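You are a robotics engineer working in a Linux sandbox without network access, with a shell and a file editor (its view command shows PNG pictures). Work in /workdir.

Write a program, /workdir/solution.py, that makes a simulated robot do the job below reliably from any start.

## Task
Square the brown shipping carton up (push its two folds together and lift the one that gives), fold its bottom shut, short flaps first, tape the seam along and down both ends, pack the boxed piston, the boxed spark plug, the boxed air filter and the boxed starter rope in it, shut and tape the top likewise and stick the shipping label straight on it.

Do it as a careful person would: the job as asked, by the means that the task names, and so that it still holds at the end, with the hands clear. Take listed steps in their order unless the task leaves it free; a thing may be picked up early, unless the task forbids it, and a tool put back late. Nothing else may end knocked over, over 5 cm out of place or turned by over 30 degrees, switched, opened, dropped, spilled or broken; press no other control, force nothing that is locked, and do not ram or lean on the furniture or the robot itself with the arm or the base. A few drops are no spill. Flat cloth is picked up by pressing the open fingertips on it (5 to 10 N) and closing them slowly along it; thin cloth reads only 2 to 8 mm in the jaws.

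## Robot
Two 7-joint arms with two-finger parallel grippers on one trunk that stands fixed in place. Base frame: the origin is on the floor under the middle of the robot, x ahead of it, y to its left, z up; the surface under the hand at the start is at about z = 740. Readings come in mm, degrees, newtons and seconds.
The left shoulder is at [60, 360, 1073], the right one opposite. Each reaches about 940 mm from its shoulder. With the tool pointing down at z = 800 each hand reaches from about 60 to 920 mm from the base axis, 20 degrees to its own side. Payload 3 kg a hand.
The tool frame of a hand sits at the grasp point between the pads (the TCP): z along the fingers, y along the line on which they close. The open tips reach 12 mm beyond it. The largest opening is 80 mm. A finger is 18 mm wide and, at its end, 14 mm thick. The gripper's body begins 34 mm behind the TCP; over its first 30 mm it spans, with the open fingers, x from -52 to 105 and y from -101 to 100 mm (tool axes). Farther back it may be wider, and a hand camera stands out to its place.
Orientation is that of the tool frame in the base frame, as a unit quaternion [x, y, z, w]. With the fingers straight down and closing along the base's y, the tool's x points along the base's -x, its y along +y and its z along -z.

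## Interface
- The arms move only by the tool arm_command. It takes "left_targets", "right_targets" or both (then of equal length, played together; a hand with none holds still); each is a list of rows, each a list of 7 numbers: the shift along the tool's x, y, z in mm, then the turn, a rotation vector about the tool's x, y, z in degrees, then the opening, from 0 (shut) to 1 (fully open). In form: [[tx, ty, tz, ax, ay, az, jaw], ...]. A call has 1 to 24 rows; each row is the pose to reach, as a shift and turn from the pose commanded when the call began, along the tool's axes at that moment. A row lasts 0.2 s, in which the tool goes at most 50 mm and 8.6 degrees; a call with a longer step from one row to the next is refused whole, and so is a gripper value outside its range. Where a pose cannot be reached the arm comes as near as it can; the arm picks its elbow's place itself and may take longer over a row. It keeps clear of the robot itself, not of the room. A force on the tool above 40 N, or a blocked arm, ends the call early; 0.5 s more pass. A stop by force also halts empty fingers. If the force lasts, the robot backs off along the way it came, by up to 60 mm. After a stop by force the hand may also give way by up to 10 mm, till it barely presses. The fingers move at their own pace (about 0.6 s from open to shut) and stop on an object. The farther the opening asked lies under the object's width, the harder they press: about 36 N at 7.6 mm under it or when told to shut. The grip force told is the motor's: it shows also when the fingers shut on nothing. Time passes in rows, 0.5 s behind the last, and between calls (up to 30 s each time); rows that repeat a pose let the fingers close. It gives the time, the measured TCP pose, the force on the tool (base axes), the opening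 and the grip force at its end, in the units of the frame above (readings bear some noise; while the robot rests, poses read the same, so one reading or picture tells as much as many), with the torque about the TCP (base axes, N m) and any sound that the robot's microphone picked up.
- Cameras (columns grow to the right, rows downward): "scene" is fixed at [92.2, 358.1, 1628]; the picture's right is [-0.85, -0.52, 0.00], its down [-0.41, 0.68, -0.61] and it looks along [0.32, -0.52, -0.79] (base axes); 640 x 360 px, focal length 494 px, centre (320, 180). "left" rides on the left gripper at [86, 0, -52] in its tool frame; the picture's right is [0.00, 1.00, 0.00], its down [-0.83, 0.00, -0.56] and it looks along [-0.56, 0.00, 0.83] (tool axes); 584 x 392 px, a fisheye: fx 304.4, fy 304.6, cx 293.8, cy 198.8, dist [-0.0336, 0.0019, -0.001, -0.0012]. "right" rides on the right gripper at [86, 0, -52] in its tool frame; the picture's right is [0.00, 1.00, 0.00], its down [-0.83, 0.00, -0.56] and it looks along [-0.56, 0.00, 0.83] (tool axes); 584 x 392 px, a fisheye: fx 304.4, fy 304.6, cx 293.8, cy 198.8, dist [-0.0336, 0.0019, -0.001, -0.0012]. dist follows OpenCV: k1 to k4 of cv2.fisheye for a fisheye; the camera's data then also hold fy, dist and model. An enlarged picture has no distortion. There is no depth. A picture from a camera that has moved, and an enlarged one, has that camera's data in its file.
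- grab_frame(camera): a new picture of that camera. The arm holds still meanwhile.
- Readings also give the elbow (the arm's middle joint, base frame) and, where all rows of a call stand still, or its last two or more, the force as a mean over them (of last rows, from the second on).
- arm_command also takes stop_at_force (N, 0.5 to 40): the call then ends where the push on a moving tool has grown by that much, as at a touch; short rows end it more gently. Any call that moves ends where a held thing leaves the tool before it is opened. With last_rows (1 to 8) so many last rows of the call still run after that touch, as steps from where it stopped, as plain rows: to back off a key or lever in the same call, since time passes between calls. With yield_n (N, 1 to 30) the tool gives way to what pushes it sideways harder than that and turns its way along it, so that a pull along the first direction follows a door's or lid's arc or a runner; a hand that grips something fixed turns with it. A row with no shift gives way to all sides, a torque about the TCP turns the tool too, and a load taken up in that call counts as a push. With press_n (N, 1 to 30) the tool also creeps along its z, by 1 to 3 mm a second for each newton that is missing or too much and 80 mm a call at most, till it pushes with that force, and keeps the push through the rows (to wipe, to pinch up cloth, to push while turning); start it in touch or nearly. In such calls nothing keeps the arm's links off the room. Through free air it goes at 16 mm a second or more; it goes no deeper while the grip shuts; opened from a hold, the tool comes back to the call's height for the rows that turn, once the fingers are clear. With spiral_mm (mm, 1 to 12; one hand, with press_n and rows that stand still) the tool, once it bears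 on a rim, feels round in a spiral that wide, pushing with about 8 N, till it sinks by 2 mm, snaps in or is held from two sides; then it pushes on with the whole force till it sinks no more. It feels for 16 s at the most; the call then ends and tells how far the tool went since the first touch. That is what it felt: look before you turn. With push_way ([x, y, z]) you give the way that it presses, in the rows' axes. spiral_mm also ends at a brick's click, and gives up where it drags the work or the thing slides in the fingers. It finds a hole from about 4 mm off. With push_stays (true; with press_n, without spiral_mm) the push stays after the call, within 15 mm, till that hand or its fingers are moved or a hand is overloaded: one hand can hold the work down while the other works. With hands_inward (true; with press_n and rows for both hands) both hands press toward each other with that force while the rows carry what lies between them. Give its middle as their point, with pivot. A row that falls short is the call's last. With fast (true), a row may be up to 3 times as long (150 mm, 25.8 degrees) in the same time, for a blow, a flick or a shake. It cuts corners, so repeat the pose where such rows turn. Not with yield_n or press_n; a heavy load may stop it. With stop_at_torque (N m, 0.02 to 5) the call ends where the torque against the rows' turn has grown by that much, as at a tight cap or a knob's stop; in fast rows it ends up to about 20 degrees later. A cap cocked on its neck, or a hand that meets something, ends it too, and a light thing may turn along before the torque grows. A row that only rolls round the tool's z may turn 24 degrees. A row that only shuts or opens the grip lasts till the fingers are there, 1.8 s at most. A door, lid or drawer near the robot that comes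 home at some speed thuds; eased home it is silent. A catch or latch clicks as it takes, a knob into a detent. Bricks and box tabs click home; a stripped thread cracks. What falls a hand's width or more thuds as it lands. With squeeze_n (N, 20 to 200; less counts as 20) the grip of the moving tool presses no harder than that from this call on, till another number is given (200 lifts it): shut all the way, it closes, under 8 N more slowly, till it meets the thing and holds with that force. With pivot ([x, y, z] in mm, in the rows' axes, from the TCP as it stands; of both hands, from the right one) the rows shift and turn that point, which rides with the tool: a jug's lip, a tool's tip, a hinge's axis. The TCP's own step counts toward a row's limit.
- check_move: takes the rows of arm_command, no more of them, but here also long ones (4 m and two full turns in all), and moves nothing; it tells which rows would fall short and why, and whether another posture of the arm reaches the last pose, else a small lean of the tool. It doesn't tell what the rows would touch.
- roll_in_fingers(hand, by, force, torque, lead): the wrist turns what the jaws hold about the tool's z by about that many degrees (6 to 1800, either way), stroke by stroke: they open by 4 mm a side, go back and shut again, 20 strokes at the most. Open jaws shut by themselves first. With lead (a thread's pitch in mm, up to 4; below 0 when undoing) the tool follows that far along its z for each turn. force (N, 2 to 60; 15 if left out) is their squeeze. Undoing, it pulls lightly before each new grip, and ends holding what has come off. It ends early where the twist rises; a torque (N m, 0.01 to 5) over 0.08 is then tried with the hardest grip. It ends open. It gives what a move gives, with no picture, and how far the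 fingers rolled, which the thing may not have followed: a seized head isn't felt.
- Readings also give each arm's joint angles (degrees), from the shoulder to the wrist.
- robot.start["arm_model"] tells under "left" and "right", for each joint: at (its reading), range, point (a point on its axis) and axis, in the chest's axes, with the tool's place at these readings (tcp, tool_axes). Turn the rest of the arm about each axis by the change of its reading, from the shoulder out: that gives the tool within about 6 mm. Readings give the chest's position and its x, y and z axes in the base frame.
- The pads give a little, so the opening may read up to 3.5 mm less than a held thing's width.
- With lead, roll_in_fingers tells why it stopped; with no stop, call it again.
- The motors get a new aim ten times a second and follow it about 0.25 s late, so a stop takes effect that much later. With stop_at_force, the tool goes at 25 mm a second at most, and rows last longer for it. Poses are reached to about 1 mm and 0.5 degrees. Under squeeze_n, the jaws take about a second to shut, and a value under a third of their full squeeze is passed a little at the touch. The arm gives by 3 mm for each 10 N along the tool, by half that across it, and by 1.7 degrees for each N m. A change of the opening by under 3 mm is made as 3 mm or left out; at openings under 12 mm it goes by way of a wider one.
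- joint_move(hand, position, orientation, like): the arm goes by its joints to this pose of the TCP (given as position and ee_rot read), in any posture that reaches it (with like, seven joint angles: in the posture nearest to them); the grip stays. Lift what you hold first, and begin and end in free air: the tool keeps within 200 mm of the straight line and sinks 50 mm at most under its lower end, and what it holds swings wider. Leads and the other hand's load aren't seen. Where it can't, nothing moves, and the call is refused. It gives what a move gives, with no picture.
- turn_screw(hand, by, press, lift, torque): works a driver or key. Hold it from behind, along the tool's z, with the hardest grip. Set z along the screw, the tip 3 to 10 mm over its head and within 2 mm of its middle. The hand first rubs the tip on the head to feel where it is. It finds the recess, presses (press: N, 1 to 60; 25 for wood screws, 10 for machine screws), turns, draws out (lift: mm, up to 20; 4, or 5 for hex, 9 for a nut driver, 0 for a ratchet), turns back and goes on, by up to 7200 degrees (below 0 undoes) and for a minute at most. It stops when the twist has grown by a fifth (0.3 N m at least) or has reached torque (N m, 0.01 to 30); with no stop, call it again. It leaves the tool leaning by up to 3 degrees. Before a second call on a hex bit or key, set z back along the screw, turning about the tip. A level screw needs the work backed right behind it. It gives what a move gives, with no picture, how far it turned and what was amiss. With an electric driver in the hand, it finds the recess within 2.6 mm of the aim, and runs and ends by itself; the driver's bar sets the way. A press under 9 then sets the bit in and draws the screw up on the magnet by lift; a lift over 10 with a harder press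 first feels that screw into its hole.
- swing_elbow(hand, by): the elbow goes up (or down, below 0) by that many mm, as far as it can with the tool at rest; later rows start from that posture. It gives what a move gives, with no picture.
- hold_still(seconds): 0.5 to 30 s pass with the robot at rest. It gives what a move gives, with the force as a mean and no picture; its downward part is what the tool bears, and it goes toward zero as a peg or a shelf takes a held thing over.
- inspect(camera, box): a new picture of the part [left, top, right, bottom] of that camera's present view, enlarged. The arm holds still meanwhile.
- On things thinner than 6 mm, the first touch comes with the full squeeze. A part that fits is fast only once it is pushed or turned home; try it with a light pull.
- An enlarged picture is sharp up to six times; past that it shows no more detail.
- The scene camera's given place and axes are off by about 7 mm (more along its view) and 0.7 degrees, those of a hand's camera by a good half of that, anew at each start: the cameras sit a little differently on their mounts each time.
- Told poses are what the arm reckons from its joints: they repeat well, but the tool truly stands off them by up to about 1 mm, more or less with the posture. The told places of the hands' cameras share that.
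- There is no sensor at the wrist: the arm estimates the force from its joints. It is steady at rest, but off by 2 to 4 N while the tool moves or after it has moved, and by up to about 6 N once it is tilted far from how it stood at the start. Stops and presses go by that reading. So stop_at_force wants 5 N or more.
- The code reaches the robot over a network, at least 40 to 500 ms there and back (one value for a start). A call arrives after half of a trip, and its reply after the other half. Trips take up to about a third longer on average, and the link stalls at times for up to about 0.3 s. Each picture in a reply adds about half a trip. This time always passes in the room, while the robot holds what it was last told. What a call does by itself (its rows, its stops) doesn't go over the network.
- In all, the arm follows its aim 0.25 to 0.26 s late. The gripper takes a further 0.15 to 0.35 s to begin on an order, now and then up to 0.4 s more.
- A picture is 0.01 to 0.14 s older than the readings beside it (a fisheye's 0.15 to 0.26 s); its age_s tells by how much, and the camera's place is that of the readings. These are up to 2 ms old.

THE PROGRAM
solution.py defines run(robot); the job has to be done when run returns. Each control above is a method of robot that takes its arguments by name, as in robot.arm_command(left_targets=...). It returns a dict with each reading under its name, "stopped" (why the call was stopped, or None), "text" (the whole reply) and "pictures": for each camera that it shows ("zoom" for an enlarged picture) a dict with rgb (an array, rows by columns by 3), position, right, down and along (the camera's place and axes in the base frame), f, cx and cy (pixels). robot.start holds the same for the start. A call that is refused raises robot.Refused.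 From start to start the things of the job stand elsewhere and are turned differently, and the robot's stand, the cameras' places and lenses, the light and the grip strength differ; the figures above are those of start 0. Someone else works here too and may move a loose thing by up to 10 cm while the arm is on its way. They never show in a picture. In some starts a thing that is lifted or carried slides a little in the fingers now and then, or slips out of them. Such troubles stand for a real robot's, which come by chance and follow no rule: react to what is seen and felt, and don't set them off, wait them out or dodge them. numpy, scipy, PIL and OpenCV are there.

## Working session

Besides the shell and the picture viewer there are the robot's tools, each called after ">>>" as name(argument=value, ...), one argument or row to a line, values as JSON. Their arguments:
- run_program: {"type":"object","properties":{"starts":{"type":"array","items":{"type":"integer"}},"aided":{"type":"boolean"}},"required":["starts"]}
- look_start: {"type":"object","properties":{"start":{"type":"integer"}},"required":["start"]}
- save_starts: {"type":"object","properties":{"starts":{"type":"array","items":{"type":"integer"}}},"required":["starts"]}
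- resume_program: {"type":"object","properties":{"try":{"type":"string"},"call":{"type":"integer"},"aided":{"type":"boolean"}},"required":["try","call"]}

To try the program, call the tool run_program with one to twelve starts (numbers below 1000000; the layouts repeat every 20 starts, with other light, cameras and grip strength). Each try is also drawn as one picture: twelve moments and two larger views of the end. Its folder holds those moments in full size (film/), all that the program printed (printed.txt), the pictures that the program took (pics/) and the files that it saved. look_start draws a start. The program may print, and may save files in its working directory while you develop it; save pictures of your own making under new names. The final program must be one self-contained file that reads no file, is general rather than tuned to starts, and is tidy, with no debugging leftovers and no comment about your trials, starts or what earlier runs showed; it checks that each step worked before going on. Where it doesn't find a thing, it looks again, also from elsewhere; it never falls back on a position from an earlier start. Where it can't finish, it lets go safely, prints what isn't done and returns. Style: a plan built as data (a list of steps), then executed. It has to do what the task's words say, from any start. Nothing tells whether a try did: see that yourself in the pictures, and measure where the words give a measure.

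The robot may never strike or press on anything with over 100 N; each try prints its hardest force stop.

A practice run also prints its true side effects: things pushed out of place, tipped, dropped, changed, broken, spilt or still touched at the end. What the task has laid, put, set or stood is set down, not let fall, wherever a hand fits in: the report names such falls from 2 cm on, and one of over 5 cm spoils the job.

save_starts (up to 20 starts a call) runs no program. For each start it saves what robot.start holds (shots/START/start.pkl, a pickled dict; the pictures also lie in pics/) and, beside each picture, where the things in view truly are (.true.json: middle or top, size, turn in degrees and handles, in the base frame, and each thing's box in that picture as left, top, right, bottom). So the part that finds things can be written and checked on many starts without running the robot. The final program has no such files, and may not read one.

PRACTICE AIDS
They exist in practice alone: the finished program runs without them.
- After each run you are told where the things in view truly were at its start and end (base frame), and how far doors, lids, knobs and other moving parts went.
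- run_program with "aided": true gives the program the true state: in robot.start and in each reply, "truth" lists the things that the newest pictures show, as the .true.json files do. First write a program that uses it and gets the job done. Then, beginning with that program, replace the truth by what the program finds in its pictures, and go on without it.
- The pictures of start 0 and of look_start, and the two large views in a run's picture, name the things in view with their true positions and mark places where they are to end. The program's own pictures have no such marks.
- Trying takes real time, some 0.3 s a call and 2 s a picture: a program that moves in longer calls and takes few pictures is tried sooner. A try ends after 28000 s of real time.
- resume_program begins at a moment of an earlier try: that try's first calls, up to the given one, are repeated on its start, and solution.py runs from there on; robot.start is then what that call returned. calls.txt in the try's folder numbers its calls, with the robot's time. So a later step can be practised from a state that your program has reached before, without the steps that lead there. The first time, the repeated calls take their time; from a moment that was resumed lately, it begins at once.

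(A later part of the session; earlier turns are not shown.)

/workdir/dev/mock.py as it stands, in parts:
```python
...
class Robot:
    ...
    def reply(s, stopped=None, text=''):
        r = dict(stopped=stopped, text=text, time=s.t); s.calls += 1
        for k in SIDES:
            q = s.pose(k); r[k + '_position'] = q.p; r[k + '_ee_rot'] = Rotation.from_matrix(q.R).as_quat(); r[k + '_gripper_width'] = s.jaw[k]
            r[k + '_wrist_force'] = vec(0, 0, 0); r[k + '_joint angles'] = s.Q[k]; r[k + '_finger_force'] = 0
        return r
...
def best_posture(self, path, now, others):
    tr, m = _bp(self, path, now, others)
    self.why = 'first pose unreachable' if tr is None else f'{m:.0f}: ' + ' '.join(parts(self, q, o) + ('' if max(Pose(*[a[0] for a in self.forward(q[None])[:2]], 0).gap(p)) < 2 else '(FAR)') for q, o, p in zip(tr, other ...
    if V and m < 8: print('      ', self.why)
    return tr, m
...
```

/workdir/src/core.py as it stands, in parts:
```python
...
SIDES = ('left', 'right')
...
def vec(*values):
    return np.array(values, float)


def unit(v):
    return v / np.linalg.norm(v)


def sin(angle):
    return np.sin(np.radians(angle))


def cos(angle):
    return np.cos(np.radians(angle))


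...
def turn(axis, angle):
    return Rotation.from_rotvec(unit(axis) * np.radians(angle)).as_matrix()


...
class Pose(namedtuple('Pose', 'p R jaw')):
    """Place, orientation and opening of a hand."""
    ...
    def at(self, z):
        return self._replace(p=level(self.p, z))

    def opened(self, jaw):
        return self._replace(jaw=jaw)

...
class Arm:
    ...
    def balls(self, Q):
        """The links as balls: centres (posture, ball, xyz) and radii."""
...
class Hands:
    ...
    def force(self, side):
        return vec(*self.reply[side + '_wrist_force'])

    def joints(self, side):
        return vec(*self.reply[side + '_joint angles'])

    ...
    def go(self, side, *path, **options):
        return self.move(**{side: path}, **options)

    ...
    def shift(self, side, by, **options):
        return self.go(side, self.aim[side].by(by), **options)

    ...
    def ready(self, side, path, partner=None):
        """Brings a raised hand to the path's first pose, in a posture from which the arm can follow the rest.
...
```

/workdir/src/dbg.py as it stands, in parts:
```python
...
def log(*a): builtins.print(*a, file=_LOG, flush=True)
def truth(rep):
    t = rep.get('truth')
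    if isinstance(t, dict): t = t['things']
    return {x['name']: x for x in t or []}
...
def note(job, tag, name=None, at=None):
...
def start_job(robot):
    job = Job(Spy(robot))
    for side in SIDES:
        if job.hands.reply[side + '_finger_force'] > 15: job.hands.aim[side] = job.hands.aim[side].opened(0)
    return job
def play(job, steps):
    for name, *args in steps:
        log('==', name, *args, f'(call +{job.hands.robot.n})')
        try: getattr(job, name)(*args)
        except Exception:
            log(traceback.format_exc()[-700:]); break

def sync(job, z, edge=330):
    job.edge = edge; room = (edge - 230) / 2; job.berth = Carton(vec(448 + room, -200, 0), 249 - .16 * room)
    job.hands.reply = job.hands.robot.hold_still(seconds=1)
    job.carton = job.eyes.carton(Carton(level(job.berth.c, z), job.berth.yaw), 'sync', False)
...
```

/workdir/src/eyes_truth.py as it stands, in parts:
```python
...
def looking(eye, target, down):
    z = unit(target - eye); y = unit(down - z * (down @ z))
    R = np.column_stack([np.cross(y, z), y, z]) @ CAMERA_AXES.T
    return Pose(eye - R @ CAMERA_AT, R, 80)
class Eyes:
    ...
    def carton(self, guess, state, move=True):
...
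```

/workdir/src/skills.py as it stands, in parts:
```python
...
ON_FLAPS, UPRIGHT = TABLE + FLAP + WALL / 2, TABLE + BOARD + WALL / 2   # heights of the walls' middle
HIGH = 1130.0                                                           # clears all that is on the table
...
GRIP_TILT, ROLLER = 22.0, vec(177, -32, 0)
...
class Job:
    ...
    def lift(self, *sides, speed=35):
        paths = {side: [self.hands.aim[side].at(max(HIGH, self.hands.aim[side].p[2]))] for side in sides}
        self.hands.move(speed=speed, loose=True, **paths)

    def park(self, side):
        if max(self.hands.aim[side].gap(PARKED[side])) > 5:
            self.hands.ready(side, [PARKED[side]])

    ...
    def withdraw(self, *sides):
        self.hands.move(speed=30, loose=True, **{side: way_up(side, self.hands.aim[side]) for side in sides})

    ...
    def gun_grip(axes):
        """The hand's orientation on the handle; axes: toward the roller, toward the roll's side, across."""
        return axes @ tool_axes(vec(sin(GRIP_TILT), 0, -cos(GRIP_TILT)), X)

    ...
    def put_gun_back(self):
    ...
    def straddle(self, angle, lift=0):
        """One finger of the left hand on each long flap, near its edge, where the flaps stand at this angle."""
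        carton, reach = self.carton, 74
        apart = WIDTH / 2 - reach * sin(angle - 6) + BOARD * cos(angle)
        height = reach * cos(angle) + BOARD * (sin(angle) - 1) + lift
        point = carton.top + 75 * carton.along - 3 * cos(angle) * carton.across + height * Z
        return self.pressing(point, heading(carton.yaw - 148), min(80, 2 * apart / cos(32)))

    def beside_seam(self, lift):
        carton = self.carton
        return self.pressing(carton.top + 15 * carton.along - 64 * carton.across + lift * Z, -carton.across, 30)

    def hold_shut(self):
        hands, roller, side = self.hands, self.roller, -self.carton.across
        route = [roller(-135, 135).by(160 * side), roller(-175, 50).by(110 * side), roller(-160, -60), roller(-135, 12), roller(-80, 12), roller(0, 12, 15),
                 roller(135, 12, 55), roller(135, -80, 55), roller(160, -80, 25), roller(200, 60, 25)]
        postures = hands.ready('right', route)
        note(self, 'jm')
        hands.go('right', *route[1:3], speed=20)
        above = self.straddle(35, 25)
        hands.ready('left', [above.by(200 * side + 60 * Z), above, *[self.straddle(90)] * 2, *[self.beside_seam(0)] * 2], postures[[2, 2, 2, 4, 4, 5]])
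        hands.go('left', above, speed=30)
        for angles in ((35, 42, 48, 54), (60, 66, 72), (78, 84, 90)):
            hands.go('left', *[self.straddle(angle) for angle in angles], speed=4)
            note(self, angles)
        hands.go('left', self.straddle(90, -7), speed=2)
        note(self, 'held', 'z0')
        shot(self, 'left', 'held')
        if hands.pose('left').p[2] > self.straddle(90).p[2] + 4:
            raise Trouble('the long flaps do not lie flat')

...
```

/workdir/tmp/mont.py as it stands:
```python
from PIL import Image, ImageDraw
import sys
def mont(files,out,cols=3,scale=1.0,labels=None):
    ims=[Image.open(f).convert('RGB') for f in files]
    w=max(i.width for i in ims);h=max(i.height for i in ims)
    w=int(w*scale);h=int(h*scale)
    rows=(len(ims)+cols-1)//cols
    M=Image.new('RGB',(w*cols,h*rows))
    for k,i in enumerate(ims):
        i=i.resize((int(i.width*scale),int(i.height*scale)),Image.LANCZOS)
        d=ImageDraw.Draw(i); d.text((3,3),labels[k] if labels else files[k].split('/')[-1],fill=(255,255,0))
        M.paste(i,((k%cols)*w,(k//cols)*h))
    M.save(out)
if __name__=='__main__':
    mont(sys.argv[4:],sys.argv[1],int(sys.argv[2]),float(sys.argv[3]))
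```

View /workdir/tmp/a.png

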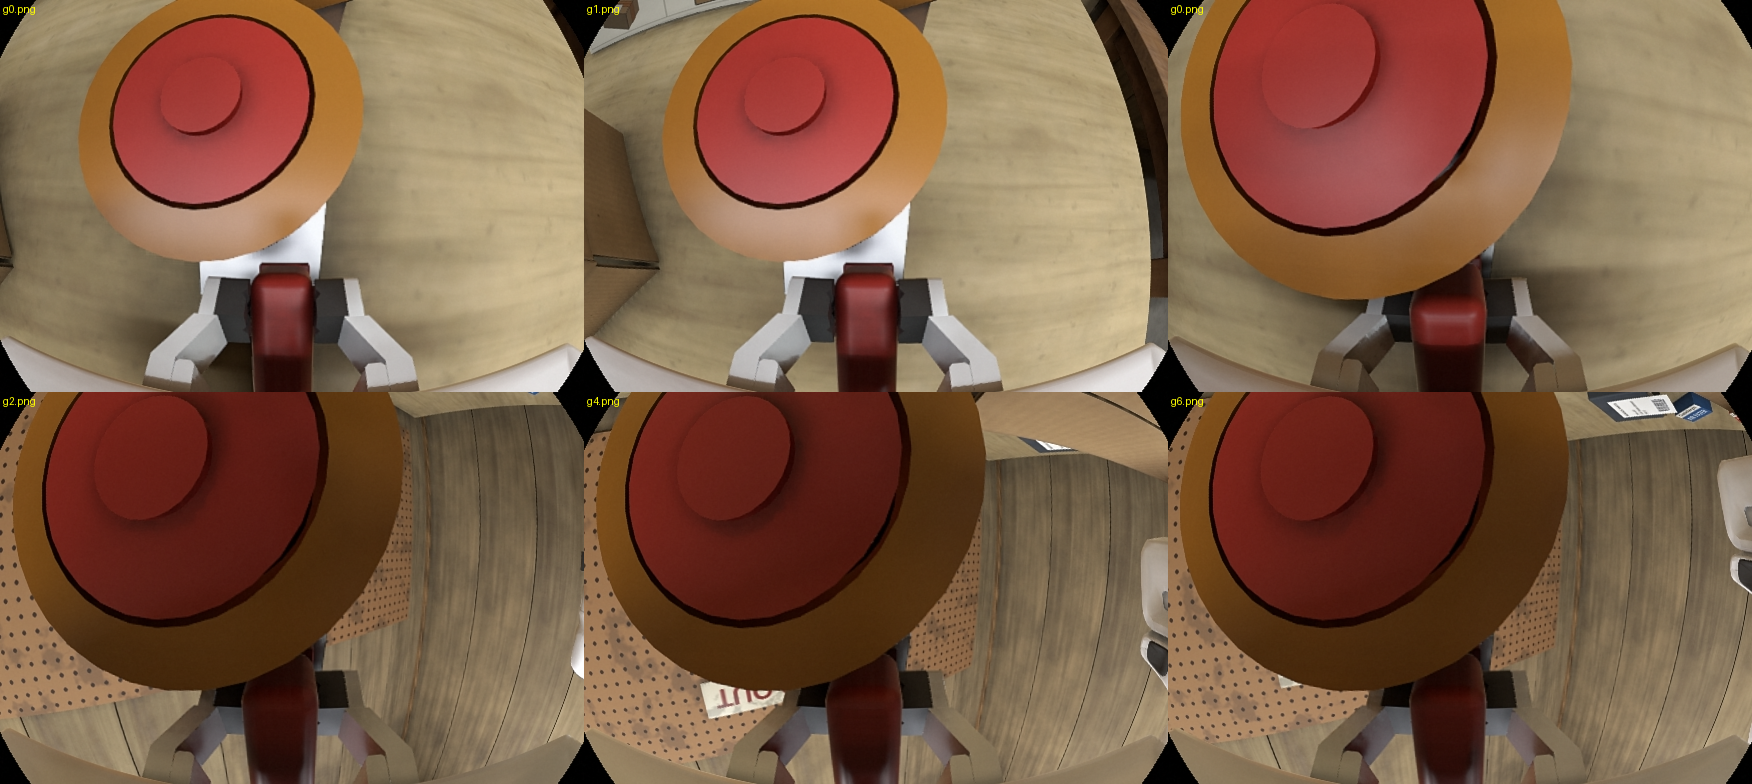

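```bash
cd /workdir && tail -42 runs/036_start3/calls.txt | cut -c1-110; cat src/mk
```

```text
145 267.1 s grab_frame
146 269.0 s arm_command
147 269.1 s grab_frame
148 271.1 s arm_command
149 271.2 s grab_frame
150 272.7 s arm_command
151 272.9 s grab_frame
152 273.1 s inspect
153 273.4 s grab_frame
154 273.8 s grab_frame
155 274.0 s grab_frame
156 275.1 s arm_command
157 277.5 s arm_command
158 277.7 s grab_frame
159 283.2 s arm_command
160 284.6 s arm_command
161 284.8 s grab_frame
162 288.5 s arm_command
163 290.5 s arm_command
164 290.6 s grab_frame
165 296.1 s arm_command
166 301.0 s arm_command
167 301.1 s grab_frame
168 301.3 s inspect
169 305.0 s arm_command
170 305.2 s grab_frame
171 308.3 s arm_command
172 308.4 s grab_frame
173 308.6 s inspect
174 311.7 s arm_command
175 311.8 s grab_frame
176 313.9 s arm_command
177 314.1 s grab_frame
178 316.4 s arm_command
179 316.5 s grab_frame
180 319.2 s arm_command
181 319.4 s grab_frame
182 319.6 s grab_frame
183 319.8 s inspect
184 322.3 s arm_command
185 322.4 s grab_frame
186 322.6 s inspect
#!/bin/bash
# usage: src/mk eyesfile runfile
cd /workdir; cat src/core.py dev/model.py src/dbg.py src/$1 src/skills.py $2 > solution.py; python3 -m py_compile solution.py && echo ok
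```

```bash
cd /workdir && cat >> src/dbg.py <<'EOF'
def peek(job, side, eye, target, name, down=None, half=110):
    """debug: look at target, save the picture and an enlargement"""
    h = job.hands
    down = -Z if down is None else down
    best = None
    for dn in (down, -down, np.cross(down, unit(target - eye)), -np.cross(down, unit(target - eye))):
        pose = looking(eye, target, dn).opened(h.aim[side].jaw if h.aim[side].jaw > 0 else 80)
        other = SIDES[side == 'left']
        m = h.arms[side].best_posture([pose], h.joints(side), [h.arms[other].balls(h.joints(other)[None])[0][0]])[1]
        if best is None or min(m, 12) > min(best[0], 12) + .1: best = (m, pose)
    pose = best[1]
    h.ready(side, [pose.at(max(HIGH, pose.p[2])), pose]); h.go(side, pose, speed=30)
    rep = h.robot.grab_frame(camera=side); Image.fromarray(rep['pictures'][side]['rgb']).save(name + '.png')
    z = h.robot.inspect(camera=side, box=[int(294 - 1.5 * half), 199 - half, int(294 + 1.5 * half), 199 + half])
    Image.fromarray(z['pictures']['zoom']['rgb']).save(name + '_z.png')
    pickle.dump((rep['pictures'][side], z['pictures']['zoom'], truth(rep)), open(f'w_{name}.pkl', 'wb'))
    job.lift(side)
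EOF
cat > tmp/r.py <<'EOF'
def run(robot):
    job = start_job(robot); sync(job, ON_FLAPS); h = job.hands; t = job.carton.along
    h.shift('right', 50 * t, speed=4); note(job, 'pull', 'z5')
    h.shift('right', 30 * t + 60 * Z, speed=4); note(job, 'pull2', 'z6')
    h.shift('right', 150 * Z, speed=15); note(job, 'up')
    job.withdraw('left'); job.park('left')
    c = vec(544, -456, 769) + turn(Z, 2) @ vec(-37.1, -16.9, 0)
    job.gun_rest = Pose(c, job.gun_grip(turn(Z, 2)), 0)
    job.put_gun_back()
    nose = c + turn(Z, 2) @ ROLLER
    peek(job, 'right', nose + vec(-5, 5, 215), nose + vec(-5, 10, 20), 'nose', X, 60)
    k = job.carton
    peek(job, 'right', k.top + 330 * t + 120 * Z, k.top + 123 * t - 30 * Z, 'far')
    peek(job, 'left', k.top - 330 * t + 120 * Z, k.top - 123 * t - 30 * Z, 'near')
EOF
src/mk eyes_truth.py tmp/r.py
```

```text
ok
```

>>> resume_program(
  try="036_start3",
  call=186,
  aided=true,
)

```text
start 3: the program crashed; ended at 359 s after 20 calls; force stops 0; side effects: none; picture: runs/037_start3/film.png
truly, at the start (base frame, mm): brown shipping carton middle [505.0, -54.0, 742.0], turned -82.0 degrees; boxed piston middle [410.0, 161.0, 768.0], turned -121.0 degrees; brown shipping carton inside top [461.0, -61.0, 828.0], turned -82.0 degrees; boxed spark plug middle [430.0, 283.0, 753.0], turned 68.0 degrees; boxed air filter middle [533.0, 198.0, 757.0], turned -176.0 degrees; boxed starter rope middle [553.0, 120.0, 755.0], turned 91.0 degrees; shipping label middle [633.0, 239.0, 815.0], turned -87.0 degrees; brown shipping carton back top flap middle [623.0, -209.0, 752.0], turned to 0.0 degrees (shut 90.0, open 0.0); brown shipping carton back wall middle [530.0, -222.0, 752.0], turned to 178.0 degrees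 (shut 90.0, open 0.0); label feeder middle [659.0, 240.0, 777.0], turned -87.0 degrees; brown shipping carton front top flap middle [598.0, -41.0, 742.0], turned to 0.0 degrees (shut 90.0, open 0.0); brown shipping carton back bottom flap middle [437.0, -236.0, 752.0], turned to 0.0 degrees (shut 90.0, open 0.0); brown shipping carton left top flap middle [589.0, -7.0, 749.0], turned to 0.0 degrees (shut 90.0, open 0.0); brown shipping carton left wall middle [500.0, -19.0, 749.0], turned to 2.0 degrees (shut 90.0, open 0.0); brown shipping carton front bottom flap middle [413.0, -68.0, 742.0], turned to 0.0 degrees (shut 90.0, open 0.0); brown shipping carton left bottom flap middle [411.0, -32.0, 749.0], turned to 0.0 degrees (shut 90.0, open 0.0)
truly, at the end (base frame, mm): brown shipping carton middle [411.0, -143.0, 876.0], turned -99.0 degrees; boxed piston middle [410.0, 161.0, 768.0], turned -121.0 degrees; brown shipping carton inside top [496.0, -156.0, 921.0], turned -99.0 degrees; boxed spark plug middle [430.0, 283.0, 753.0], turned 68.0 degrees; boxed air filter middle [533.0, 198.0, 757.0], turned -176.0 degrees; boxed starter rope middle [553.0, 120.0, 755.0], turned 91.0 degrees; shipping label middle [633.0, 239.0, 815.0], turned -87.0 degrees; brown shipping carton right bottom flap middle [486.0, -237.0, 923.0], turned to 90.0 degrees (shut 90.0, open 0.0); brown shipping carton right wall middle [478.0, -280.0, 876.0], turned to 87.8 degrees (shut 90.0, open 0.0); red tape gun middle [539.0, -455.0, 769.0], turned 2.0 degrees; brown shipping carton back bottom flap middle [539.0, -169.0, 927.0], turned to 90.0 degrees (shut 90.0, open 0.0); brown shipping carton front bottom flap middle [453.0, -150.0, 927.0], turned to 90.3 degrees (shut 90.0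, open 0.0); brown shipping carton right top flap middle [478.0, -280.0, 787.0], turned to 0.0 degrees (shut 90.0, open 0.0); brown shipping carton back wall middle [581.0, -175.0, 876.0], turned to 92.2 degrees (shut 90.0, open 0.0); label feeder middle [659.0, 240.0, 777.0], turned -87.0 degrees; brown shipping carton left wall middle [514.0, -39.0, 876.0], turned to 87.8 degrees (shut 90.0, open 0.0)
truly, parts that move: brown shipping carton back top flap turns from 90 (shut) to 0 (open) degrees: 0 at the start, 0 to 0.9 on the way, 0.5 at the end; brown shipping carton back wall turns from 90 (shut) to 0 (open) degrees: 178 at the start, 90.6 to 178 on the way, 92.2 at the end; brown shipping carton front top flap turns from 90 (shut) to 0 (open) degrees: 0 at the start, -1.3 to 1.6 on the way, -0.2 at the end; brown shipping carton back bottom flap turns from 90 (shut) to 0 (open) degrees: 0 at the start, 0 to 90.3 on the way, 90 at the end; brown shipping carton left top flap turns from 90 (shut) to 0 (open) degrees: 0 at the start, 0 to 0 on the way, -0 at the end; brown shipping carton left wall turns from 90 (shut) to 0 (open) degrees: 2 at the start, 2 to 89.4 on the way, 87.8 at the end; brown shipping carton front bottom flap turns from 90 (shut) to 0 (open) degrees: 0 at the start, 0 to 90.3 on the way, 90.3 at the end; brown shipping carton left bottom flap turns from 90 (shut) to 0 (open) degrees: 0 at the start, 0 to 90 on the way, 90 at the end
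Traceback (most recent call last):
  File "solution.py", line 781, in run
    peek(job, 'right', nose + vec(-5, 5, 215), nose + vec(-5, 10, 20), 'nose', X, 60)
    ~~~~^^^^^^^^^^^^^^^^^^^^^^^^^^^^^^^^^^^^^^^^^^^^^^^^^^^^^^^^^^^^^^^^^^^^^^^^^^^^^
  File "solution.py", line 363, in peek
    h.ready(side, [pose.at(max(HIGH, pose.p[2])), pose]); h.go(side, pose, speed=30)
    ~~~~~~~^^^^^^^^^^^^^^^^^^^^^^^^^^^^^^^^^^^^^^^^^^^^^
  File "solution.py", line 281, in ready
    raise Trouble(f'the {side} arm has no posture for this')
<run_path>.Trouble: the right arm has no posture for this
```

```bash
cd /workdir && dev/lg 20 250; tail -3 runs/037_start3/calls.txt; python3 - <<'EOF'
import re
s=open('src/dbg.py').read()
i=s.index('def peek(')
s=s[:i]+'''def peek(job, side, eye, target, name, half=110):
    """debug: look at target, save the picture and an enlargement"""
    h = job.hands; best = None; other = SIDES[side == 'left']; ob = h.arms[other].balls(h.joints(other)[None])[0][0]
    for dn in (-Z, Z, X, -X, Y, -Y):
        if abs(dn @ unit(target - eye)) > .9: continue
        pose = looking(eye, target, dn).opened(h.aim[side].jaw if h.aim[side].jaw > 0 else 80)
        m = h.arms[side].best_posture([pose.at(max(HIGH, pose.p[2])), pose], h.joints(side), [ob, ob])[1]
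        if pose.p[2] < 800: m = -99
        if best is None or min(m, 12) > min(best[0], 12) + .1: best = (m, pose)
    pose = best[1]; log('   peek', name, best[0])
    if best[0] < 0: return
    h.ready(side, [pose.at(max(HIGH, pose.p[2])), pose]); h.go(side, pose, speed=30)
    rep = h.robot.grab_frame(camera=side); Image.fromarray(rep['pictures'][side]['rgb']).save(name + '.png')
    z = h.robot.inspect(camera=side, box=[int(294 - 1.5 * half), 199 - half, int(294 + 1.5 * half), 199 + half])
    Image.fromarray(z['pictures']['zoom']['rgb']).save(name + '_z.png')
    pickle.dump((rep['pictures'][side], z['pictures']['zoom'], truth(rep)), open(f'w_{name}.pkl', 'wb'))
    job.lift(side)
'''
open('src/dbg.py','w').write(s)
EOF
cat > tmp/r.py <<'EOF'
def run(robot):
    job = start_job(robot); sync(job, ON_FLAPS); h = job.hands; t = job.carton.along
    c = vec(544, -456, 769) + turn(Z, 2) @ vec(-37.1, -16.9, 0)
    nose = c + turn(Z, 2) @ ROLLER
    peek(job, 'right', nose + vec(-15, 5, 235), nose + vec(-15, 10, 20), 'nose', 50)
    k = job.carton
    peek(job, 'right', k.top + 330 * t + 120 * Z, k.top + 123 * t - 30 * Z, 'far', 80)
    peek(job, 'right', k.top + 170 * t - 170 * k.across + 130 * Z, k.top + 123 * t - 30 * Z, 'far2', 80)
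    job.park('right')
    peek(job, 'left', k.top - 330 * t + 120 * Z, k.top - 123 * t - 30 * Z, 'near', 80)
EOF
src/mk eyes_truth.py tmp/r.py
```

```text
runs/037_start3
   saw sync off [-1.  40.2] 20.0 [412.0, -144.0, 876.0] -99 90 bb=90 fb=90 lb=90 lw=88 rb=90 rw=88
[328] pull | l d[0. 0. 0.] F[-1.5  1.1  9.4] w30.3 | r d[0.  0.1 0.2] F[ 1.6  1.7 -3. ] w21.8 | [412.0, -144.0, 876.0] -99 90 bb=90 fb=90 lb=90 lw=88 rb=90 rw=88
[332] pull2 | l d[ 0.  -0.1  0. ] F[-1.9  0.9  9.6] w30.3 | r d[0.6 0.2 0.1] F[ 1.8  0.9 -4.2] w21.8 | [412.0, -144.0, 876.0] -99 90 bb=90 fb=90 lb=90 lw=88 rb=90 rw=88
[336] up | l d[-0.1 -0.1  0. ] F[-2.1  1.   9.6] w30.3 | r d[ 0.4 -0.3  0.5] F[-0.7  1.7 -2.6] w21.8 | [412.0, -144.0, 876.0] -99 90 bb=90 fb=90 lb=90 lw=88 rb=90 rw=88
   jm left [ 11. -33.  -2. 142.  -1.  71.  10.]
[352] gun down | r d[0. 0. 0.] F[ 1.5  2.7 -2. ] w21.8 | [411.0, -143.0, 876.0] -99 90 bb=90 fb=90 rb=90 rw=88
204 354.3 s arm_command
205 355.8 s arm_command
206 358.4 s arm_command
ok
```

>>> resume_program(
  try="037_start3",
  call=206,
  aided=false,
)

```text
start 3: the program crashed; ended at 360 s after 2 calls; force stops 0; side effects: none; picture: runs/038_start3/film.png
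truly, at the start (base frame, mm): brown shipping carton middle [505.0, -54.0, 742.0], turned -82.0 degrees; boxed piston middle [410.0, 161.0, 768.0], turned -121.0 degrees; brown shipping carton inside top [461.0, -61.0, 828.0], turned -82.0 degrees; boxed spark plug middle [430.0, 283.0, 753.0], turned 68.0 degrees; boxed air filter middle [533.0, 198.0, 757.0], turned -176.0 degrees; boxed starter rope middle [553.0, 120.0, 755.0], turned 91.0 degrees; shipping label middle [633.0, 239.0, 815.0], turned -87.0 degrees; brown shipping carton back top flap middle [623.0, -209.0, 752.0], turned to 0.0 degrees (shut 90.0, open 0.0); brown shipping carton back wall middle [530.0, -222.0, 752.0], turned to 178.0 degrees (shut 90.0, open 0.0); label feeder middle [659.0, 240.0, 777.0], turned -87.0 degrees; brown shipping carton front top flap middle [598.0, -41.0, 742.0], turned to 0.0 degrees (shut 90.0, open 0.0); brown shipping carton back bottom flap middle [437.0, -236.0, 752.0], turned to 0.0 degrees (shut 90.0, open 0.0); brown shipping carton left top flap middle [589.0, -7.0, 749.0], turned to 0.0 degrees (shut 90.0, open 0.0); brown shipping carton left wall middle [500.0, -19.0, 749.0], turned to 2.0 degrees (shut 90.0, open 0.0); brown shipping carton front bottom flap middle [413.0, -68.0, 742.0], turned to 0.0 degrees (shut 90.0, open 0.0); brown shipping carton left bottom flap middle [411.0, -32.0, 749.0], turned to 0.0 degrees (shut 90.0, open 0.0)
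truly, at the end (base frame, mm): brown shipping carton middle [411.0, -143.0, 876.0], turned -99.0 degrees; boxed piston middle [410.0, 161.0, 768.0], turned -121.0 degrees; brown shipping carton inside top [496.0, -156.0, 921.0], turned -99.0 degrees; boxed spark plug middle [430.0, 283.0, 753.0], turned 68.0 degrees; boxed air filter middle [533.0, 198.0, 757.0], turned -176.0 degrees; boxed starter rope middle [553.0, 120.0, 755.0], turned 91.0 degrees; shipping label middle [633.0, 239.0, 815.0], turned -87.0 degrees; brown shipping carton right bottom flap middle [486.0, -237.0, 923.0], turned to 90.0 degrees (shut 90.0, open 0.0); brown shipping carton right wall middle [478.0, -280.0, 876.0], turned to 87.8 degrees (shut 90.0, open 0.0); red tape gun middle [539.0, -455.0, 769.0], turned 2.0 degrees; brown shipping carton back bottom flap middle [539.0, -169.0, 927.0], turned to 90.0 degrees (shut 90.0, open 0.0); brown shipping carton front bottom flap middle [453.0, -150.0, 927.0], turned to 90.3 degrees (shut 90.0, open 0.0); brown shipping carton right top flap middle [478.0, -280.0, 787.0], turned to 0.0 degrees (shut 90.0, open 0.0); brown shipping carton back wall middle [581.0, -175.0, 876.0], turned to 92.2 degrees (shut 90.0, open 0.0); label feeder middle [659.0, 240.0, 777.0], turned -87.0 degrees; brown shipping carton left wall middle [514.0, -39.0, 876.0], turned to 87.8 degrees (shut 90.0, open 0.0)
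truly, parts that move: brown shipping carton back top flap turns from 90 (shut) to 0 (open) degrees: 0 at the start, 0 to 0 on the way, 0 at the end; brown shipping carton back wall turns from 90 (shut) to 0 (open) degrees: 178 at the start, 92.2 to 178 on the way, 92.2 at the end; brown shipping carton front top flap turns from 90 (shut) to 0 (open) degrees: 0 at the start, -0.8 to 0 on the way, -0.2 at the end; brown shipping carton back bottom flap turns from 90 (shut) to 0 (open) degrees: 0 at the start, 0 to 90.1 on the way, 90 at the end; brown shipping carton left top flap turns from 90 (shut) to 0 (open) degrees: 0 at the start, 0 to 0 on the way, -0 at the end; brown shipping carton left wall turns from 90 (shut) to 0 (open) degrees: 2 at the start, 2 to 87.8 on the way, 87.8 at the end; brown shipping carton front bottom flap turns from 90 (shut) to 0 (open) degrees: 0 at the start, 0 to 90.3 on the way, 90.3 at the end; brown shipping carton left bottom flap turns from 90 (shut) to 0 (open) degrees: 0 at the start, 0 to 90 on the way, 90 at the end
Traceback (most recent call last):
  File "solution.py", line 772, in run
    job = start_job(robot); sync(job, ON_FLAPS); h = job.hands; t = job.carton.along
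                            ~~~~^^^^^^^^^^^^^^^
  File "solution.py", line 347, in sync
    job.carton = job.eyes.carton(Carton(level(job.berth.c, z), job.berth.yaw), 'sync', False)
                 ~~~~~~~~~~~~~~~^^^^^^^^^^^^^^^^^^^^^^^^^^^^^^^^^^^^^^^^^^^^^^^^^^^^^^^^^^^^^
  File "solution.py", line 402, in carton
    c = np.mean(cs, 0) if cs else vec(*T['brown shipping carton inside']['top'])
                                       ~^^^^^^^^^^^^^^^^^^^^^^^^^^^^^^^^
KeyError: 'brown shipping carton inside'
```

>>> resume_program(
  try="037_start3",
  call=206,
  aided=true,
)

```text
start 3: the program ran to its end; ended at 397 s after 23 calls; force stops 0; side effects: none; picture: runs/039_start3/film.png
truly, at the start (base frame, mm): brown shipping carton middle [505.0, -54.0, 742.0], turned -82.0 degrees; boxed piston middle [410.0, 161.0, 768.0], turned -121.0 degrees; brown shipping carton inside top [461.0, -61.0, 828.0], turned -82.0 degrees; boxed spark plug middle [430.0, 283.0, 753.0], turned 68.0 degrees; boxed air filter middle [533.0, 198.0, 757.0], turned -176.0 degrees; boxed starter rope middle [553.0, 120.0, 755.0], turned 91.0 degrees; shipping label middle [633.0, 239.0, 815.0], turned -87.0 degrees; brown shipping carton back top flap middle [623.0, -209.0, 752.0], turned to 0.0 degrees (shut 90.0, open 0.0); brown shipping carton back wall middle [530.0, -222.0, 752.0], turned to 178.0 degrees (shut 90.0, open 0.0); label feeder middle [659.0, 240.0, 777.0], turned -87.0 degrees; brown shipping carton front top flap middle [598.0, -41.0, 742.0], turned to 0.0 degrees (shut 90.0, open 0.0); brown shipping carton back bottom flap middle [437.0, -236.0, 752.0], turned to 0.0 degrees (shut 90.0, open 0.0); brown shipping carton left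 top flap middle [589.0, -7.0, 749.0], turned to 0.0 degrees (shut 90.0, open 0.0); brown shipping carton left wall middle [500.0, -19.0, 749.0], turned to 2.0 degrees (shut 90.0, open 0.0); brown shipping carton front bottom flap middle [413.0, -68.0, 742.0], turned to 0.0 degrees (shut 90.0, open 0.0); brown shipping carton left bottom flap middle [411.0, -32.0, 749.0], turned to 0.0 degrees (shut 90.0, open 0.0)
truly, at the end (base frame, mm): brown shipping carton middle [411.0, -143.0, 876.0], turned -99.0 degrees; boxed piston middle [410.0, 161.0, 768.0], turned -121.0 degrees; brown shipping carton inside top [496.0, -156.0, 921.0], turned -99.0 degrees; boxed spark plug middle [430.0, 283.0, 753.0], turned 68.0 degrees; boxed air filter middle [533.0, 198.0, 757.0], turned -176.0 degrees; boxed starter rope middle [553.0, 120.0, 755.0], turned 91.0 degrees; shipping label middle [633.0, 239.0, 815.0], turned -87.0 degrees; brown shipping carton left bottom flap middle [506.0, -81.0, 923.0], turned to 90.0 degrees (shut 90.0, open 0.0); brown shipping carton left wall middle [514.0, -39.0, 876.0], turned to 87.8 degrees (shut 90.0, open 0.0); brown shipping carton front bottom flap middle [453.0, -150.0, 927.0], turned to 90.3 degrees (shut 90.0, open 0.0); brown shipping carton right wall middle [478.0, -280.0, 876.0], turned to 87.8 degrees (shut 90.0, open 0.0); brown shipping carton back bottom flap middle [539.0, -169.0, 927.0], turned to 90.0 degrees (shut 90.0, open 0.0); brown shipping carton right bottom flap middle [486.0, -237.0, 923.0], turned to 90.0 degrees (shut 90.0, open 0.0); brown shipping carton left top flap middle [514.0, -39.0, 787.0], turned to -0.0 degrees (shut 90.0, open 0.0); brown shipping carton back wall middle [581.0, -175.0, 876.0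], turned to 92.2 degrees (shut 90.0, open 0.0); red tape gun middle [539.0, -455.0, 769.0], turned 2.0 degrees
truly, parts that move: brown shipping carton back top flap turns from 90 (shut) to 0 (open) degrees: 0 at the start, 0 to 0.5 on the way, 0.5 at the end; brown shipping carton back wall turns from 90 (shut) to 0 (open) degrees: 178 at the start, 92.2 to 178 on the way, 92.2 at the end; brown shipping carton front top flap turns from 90 (shut) to 0 (open) degrees: 0 at the start, -0.2 to 0 on the way, -0.2 at the end; brown shipping carton back bottom flap turns from 90 (shut) to 0 (open) degrees: 0 at the start, 0 to 90 on the way, 90 at the end; brown shipping carton left top flap turns from 90 (shut) to 0 (open) degrees: 0 at the start, 0 to 0 on the way, -0 at the end; brown shipping carton left wall turns from 90 (shut) to 0 (open) degrees: 2 at the start, 2 to 87.8 on the way, 87.8 at the end; brown shipping carton front bottom flap turns from 90 (shut) to 0 (open) degrees: 0 at the start, 0 to 90.3 on the way, 90.3 at the end; brown shipping carton left bottom flap turns from 90 (shut) to 0 (open) degrees: 0 at the start, 0 to 90 on the way, 90 at the end
```

```bash
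cd /workdir && dev/lg 20 200; d=$(ls -d runs/* | tail -1); python3 tmp/mont.py tmp/a.png 3 1 $(ls $d/nose*.png $d/far*.png $d/near*.png)
```

```text
runs/039_start3
   saw sync off [-2.  40.8] 20.0 [411.0, -143.0, 876.0] -99 90 bb=90 fb=90 lb=90 lw=88 rb=90
   peek nose 24.030608261279394
   jm right [-108.   53.  105.  127.  -66.   47. -152.]
   peek far 37.444507541745594
   jm right [-44.  -4.   2. 135.  66. 113.  43.]
   peek far2 10.33494194771427
   peek near 38.92814485630521
```

View /workdir/tmp/a.png

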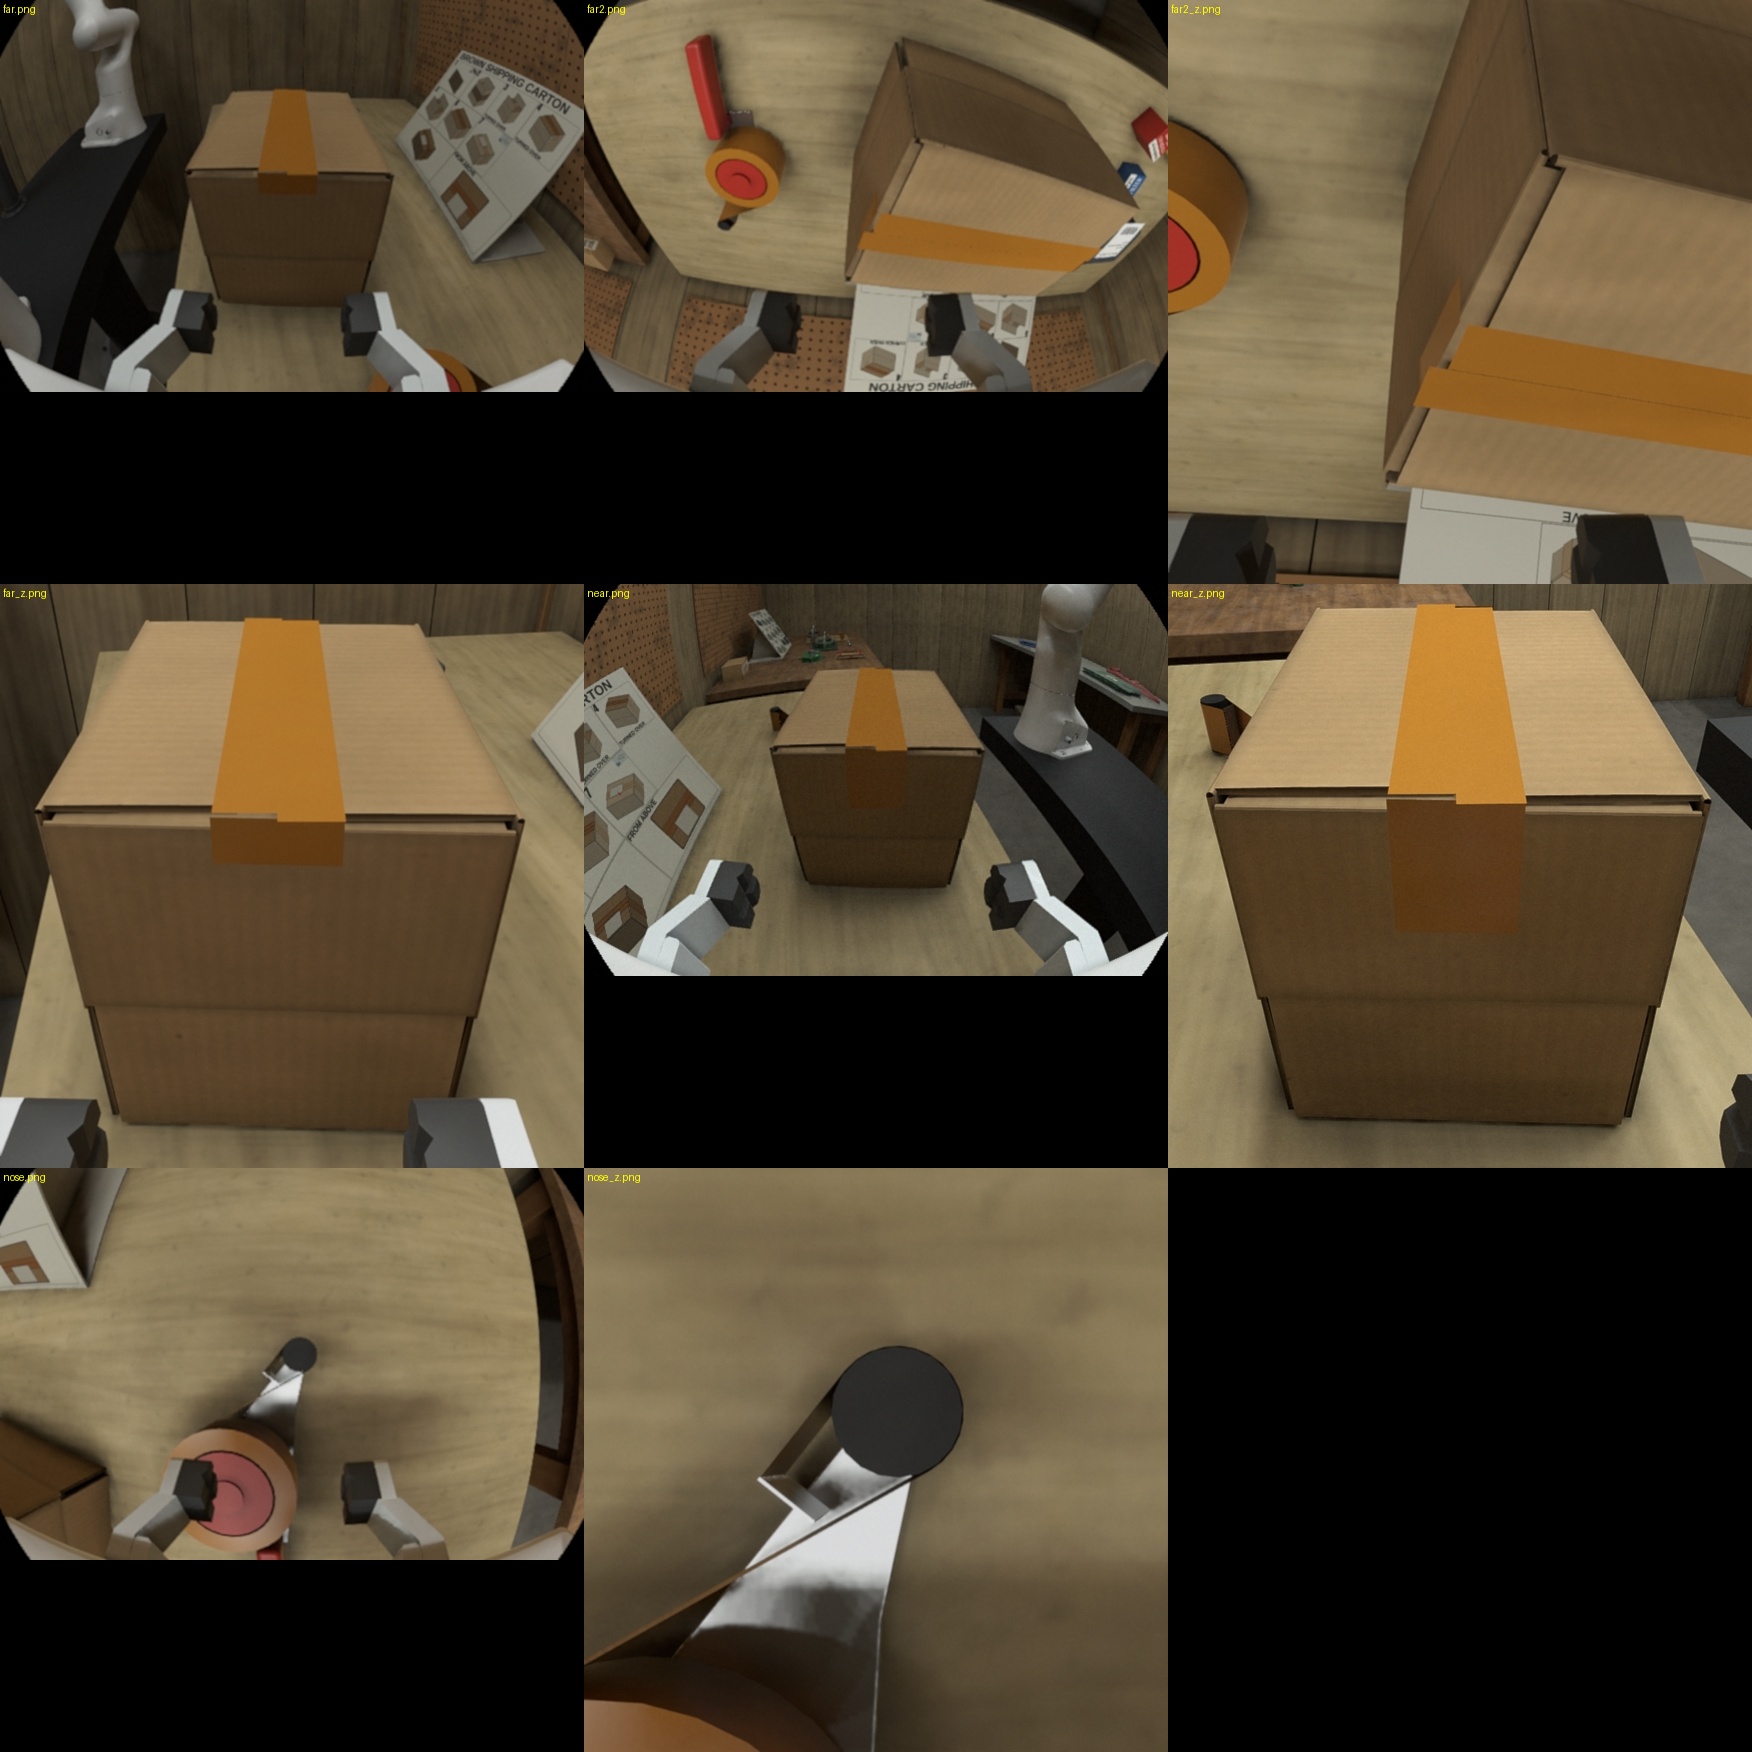

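```bash
cd /workdir
cat > tmp/r.py <<'EOF'
def resync(job): job.carton = job.eyes.carton(job.carton, 'sync', False)
Job.resync = resync
def f(job, tag):
    h = job.hands; t = job.carton.along; F = h.force('right'); d = h.pose('right').p - h.aim['right'].p
    log(f"   {tag}: Ft {F @ t:.1f} Fz {F[2]:.1f} dt {d @ t:.1f} dz {d[2]:.1f} w {h.reply['right_gripper_width']} T {vec(*h.reply['right_torque']) @ job.carton.across:.2f}")
def tape(self):
    hands, roller = self.hands, self.roller
    hands.go('left', self.straddle(90, -14), speed=2); note(self, 'deeper')
    hands.go('right', roller(-145, -60), speed=10); f(self, 'free')
    for l in (-140, -138, -136, -134, -132, -130, -128):
        hands.go('right', roller(l, -60), speed=2); f(self, l)
    hands.go('right', roller(-128, -3), speed=5); f(self, 'up')
    hands.go('right', roller(-129, 5), roller(-127, 10), roller(-120, 10, 5), roller(-100, 9, 10), roller(-80, 9, 10), speed=4); f(self, 'top')
    note(self, 'on top')
    hands.go('left', self.straddle(90, 25), self.beside_seam(25), self.beside_seam(6), speed=15, spin=6)
    hands.go('left', self.beside_seam(-13), speed=2)
    note(self, 'aside')
    hands.go('right', roller(60, 9, 10), speed=8); f(self, 'mid')
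    hands.go('right', roller(112, 9, 10), speed=8); f(self, 'end')
    for lean, h in ((25, 9), (40, 8.5), (52, 8), (63, 7.5)):
        hands.go('right', roller(112, h, lean), speed=8, spin=2.5); f(self, lean)
    note(self, 'end')
    for l, h in ((124, 7.5), (132, 6), (138, 0), (141, -8), (141, -14), (139, -14), (137, -14), (135, -14)):
        hands.go('right', roller(l, h, 63), speed=3); f(self, (l, h))
    for h in (-22, -30, -45, -66):
        hands.go('right', roller(135, h, 63), speed=4); f(self, h)
    note(self, 'down', 'z1')
    for lean in (55, 50, 46, 42, 38, 34):
        hands.go('right', roller(123 + max(12, 26 * cos(lean) - 11 * sin(lean)), -66, lean), speed=3, spin=2); f(self, lean)
    note(self, 'cut', 'z2')
    for l in (145, 160, 190):
        hands.go('right', roller(l, -66, 34), speed=4); f(self, l)
    hands.go('right', roller(200, 60, 25), speed=15); f(self, 'off')
    note(self, 'off', 'z3')
    self.withdraw('left'); self.park('left')
    c = vec(544, -456, 769) + turn(Z, 2) @ vec(-37.1, -16.9, 0)
    self.gun_rest = Pose(c, self.gun_grip(turn(Z, 2)), 0)
    self.put_gun_back()
    k = self.carton; t = k.along
    peek(self, 'right', k.top + 330 * t + 120 * Z, k.top + 123 * t - 30 * Z, 'far', 80)
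Job.tape = tape
def run(robot):
    job = start_job(robot); sync(job, ON_FLAPS)
    play(job, [('hold_shut',), ('resync',), ('tape',)])
EOF
sed -i 's/roller(135, 12, 55), roller(135, -80, 55), roller(160, -80, 25), roller(200, 60, 25)\]/roller(112, 12, 10), roller(112, 12, 63), roller(135, -66, 63), roller(140, -66, 34), roller(200, 60, 25)]/; s/roller(-80, 12), roller(0, 12, 15),/roller(-80, 12, 10), roller(0, 12, 10),/' src/skills.py; grep -n "roller(112" src/skills.py; src/mk eyes_truth.py tmp/r.py
```

```text
325:                 roller(112, 12, 10), roller(112, 12, 63), roller(135, -66, 63), roller(140, -66, 34), roller(200, 60, 25)]
351:        hands.go('right', roller(0, 8, 15), roller(112, 8, 55), speed=8, spin=2.5)
ok
```

>>> resume_program(
  try="031_start3",
  call=136,
  aided=true,
)

```text
start 3: the program ran to its end; ended at 381 s after 86 calls; force stops 0; side effects: none; picture: runs/040_start3/film.png
truly, at the start (base frame, mm): brown shipping carton middle [505.0, -54.0, 742.0], turned -82.0 degrees; boxed piston middle [410.0, 161.0, 768.0], turned -121.0 degrees; brown shipping carton inside top [461.0, -61.0, 828.0], turned -82.0 degrees; boxed spark plug middle [430.0, 283.0, 753.0], turned 68.0 degrees; boxed air filter middle [533.0, 198.0, 757.0], turned -176.0 degrees; boxed starter rope middle [553.0, 120.0, 755.0], turned 91.0 degrees; shipping label middle [633.0, 239.0, 815.0], turned -87.0 degrees; brown shipping carton back top flap middle [623.0, -209.0, 752.0], turned to 0.0 degrees (shut 90.0, open 0.0); brown shipping carton back wall middle [530.0, -222.0, 752.0], turned to 178.0 degrees (shut 90.0, open 0.0); label feeder middle [659.0, 240.0, 777.0], turned -87.0 degrees; brown shipping carton front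 top flap middle [598.0, -41.0, 742.0], turned to 0.0 degrees (shut 90.0, open 0.0); brown shipping carton back bottom flap middle [437.0, -236.0, 752.0], turned to 0.0 degrees (shut 90.0, open 0.0); brown shipping carton left top flap middle [589.0, -7.0, 749.0], turned to 0.0 degrees (shut 90.0, open 0.0); brown shipping carton left wall middle [500.0, -19.0, 749.0], turned to 2.0 degrees (shut 90.0, open 0.0); brown shipping carton front bottom flap middle [413.0, -68.0, 742.0], turned to 0.0 degrees (shut 90.0, open 0.0); brown shipping carton left bottom flap middle [411.0, -32.0, 749.0], turned to 0.0 degrees (shut 90.0, open 0.0)
truly, at the end (base frame, mm): brown shipping carton middle [411.0, -164.0, 876.0], turned -108.0 degrees; boxed piston middle [410.0, 161.0, 768.0], turned -121.0 degrees; brown shipping carton inside top [494.0, -190.0, 921.0], turned -108.0 degrees; boxed spark plug middle [430.0, 283.0, 753.0], turned 68.0 degrees; boxed air filter middle [533.0, 198.0, 757.0], turned -176.0 degrees; boxed starter rope middle [553.0, 120.0, 755.0], turned 91.0 degrees; shipping label middle [633.0, 239.0, 815.0], turned -87.0 degrees; brown shipping carton right bottom flap middle [470.0, -269.0, 923.0], turned to 90.0 degrees (shut 90.0, open 0.0); brown shipping carton right wall middle [456.0, -310.0, 876.0], turned to 87.8 degrees (shut 90.0, open 0.0); brown shipping carton back bottom flap middle [533.0, -210.0, 927.0], turned to 90.0 degrees (shut 90.0, open 0.0); brown shipping carton front bottom flap middle [452.0, -177.0, 927.0], turned to 90.3 degrees (shut 90.0, open 0.0); brown shipping carton right top flap middle [455.0, -309.0, 787.0], turned to 0.0 degrees (shut 90.0, open 0.0); brown shipping carton back wall middle [574.0, -223.0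, 876.0], turned to 92.2 degrees (shut 90.0, open 0.0); red tape gun middle [539.0, -458.0, 769.0], turned 2.0 degrees; brown shipping carton left bottom flap middle [515.0, -118.0, 923.0], turned to 90.0 degrees (shut 90.0, open 0.0); label feeder middle [659.0, 240.0, 777.0], turned -87.0 degrees
truly, parts that move: brown shipping carton back top flap turns from 90 (shut) to 0 (open) degrees: 0 at the start, 0 to 2.3 on the way, 1 at the end; brown shipping carton back wall turns from 90 (shut) to 0 (open) degrees: 178 at the start, 90.6 to 178 on the way, 92.2 at the end; brown shipping carton front top flap turns from 90 (shut) to 0 (open) degrees: 0 at the start, 0 to 1.6 on the way, 1.4 at the end; brown shipping carton back bottom flap turns from 90 (shut) to 0 (open) degrees: 0 at the start, 0 to 90.3 on the way, 90 at the end; brown shipping carton left top flap turns from 90 (shut) to 0 (open) degrees: 0 at the start, 0 to 0 on the way, -0 at the end; brown shipping carton left wall turns from 90 (shut) to 0 (open) degrees: 2 at the start, 2 to 89.4 on the way, 87.8 at the end; brown shipping carton front bottom flap turns from 90 (shut) to 0 (open) degrees: 0 at the start, 0 to 90.3 on the way, 90.3 at the end; brown shipping carton left bottom flap turns from 90 (shut) to 0 (open) degrees: 0 at the start, 0 to 90 on the way, 90 at the end
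```

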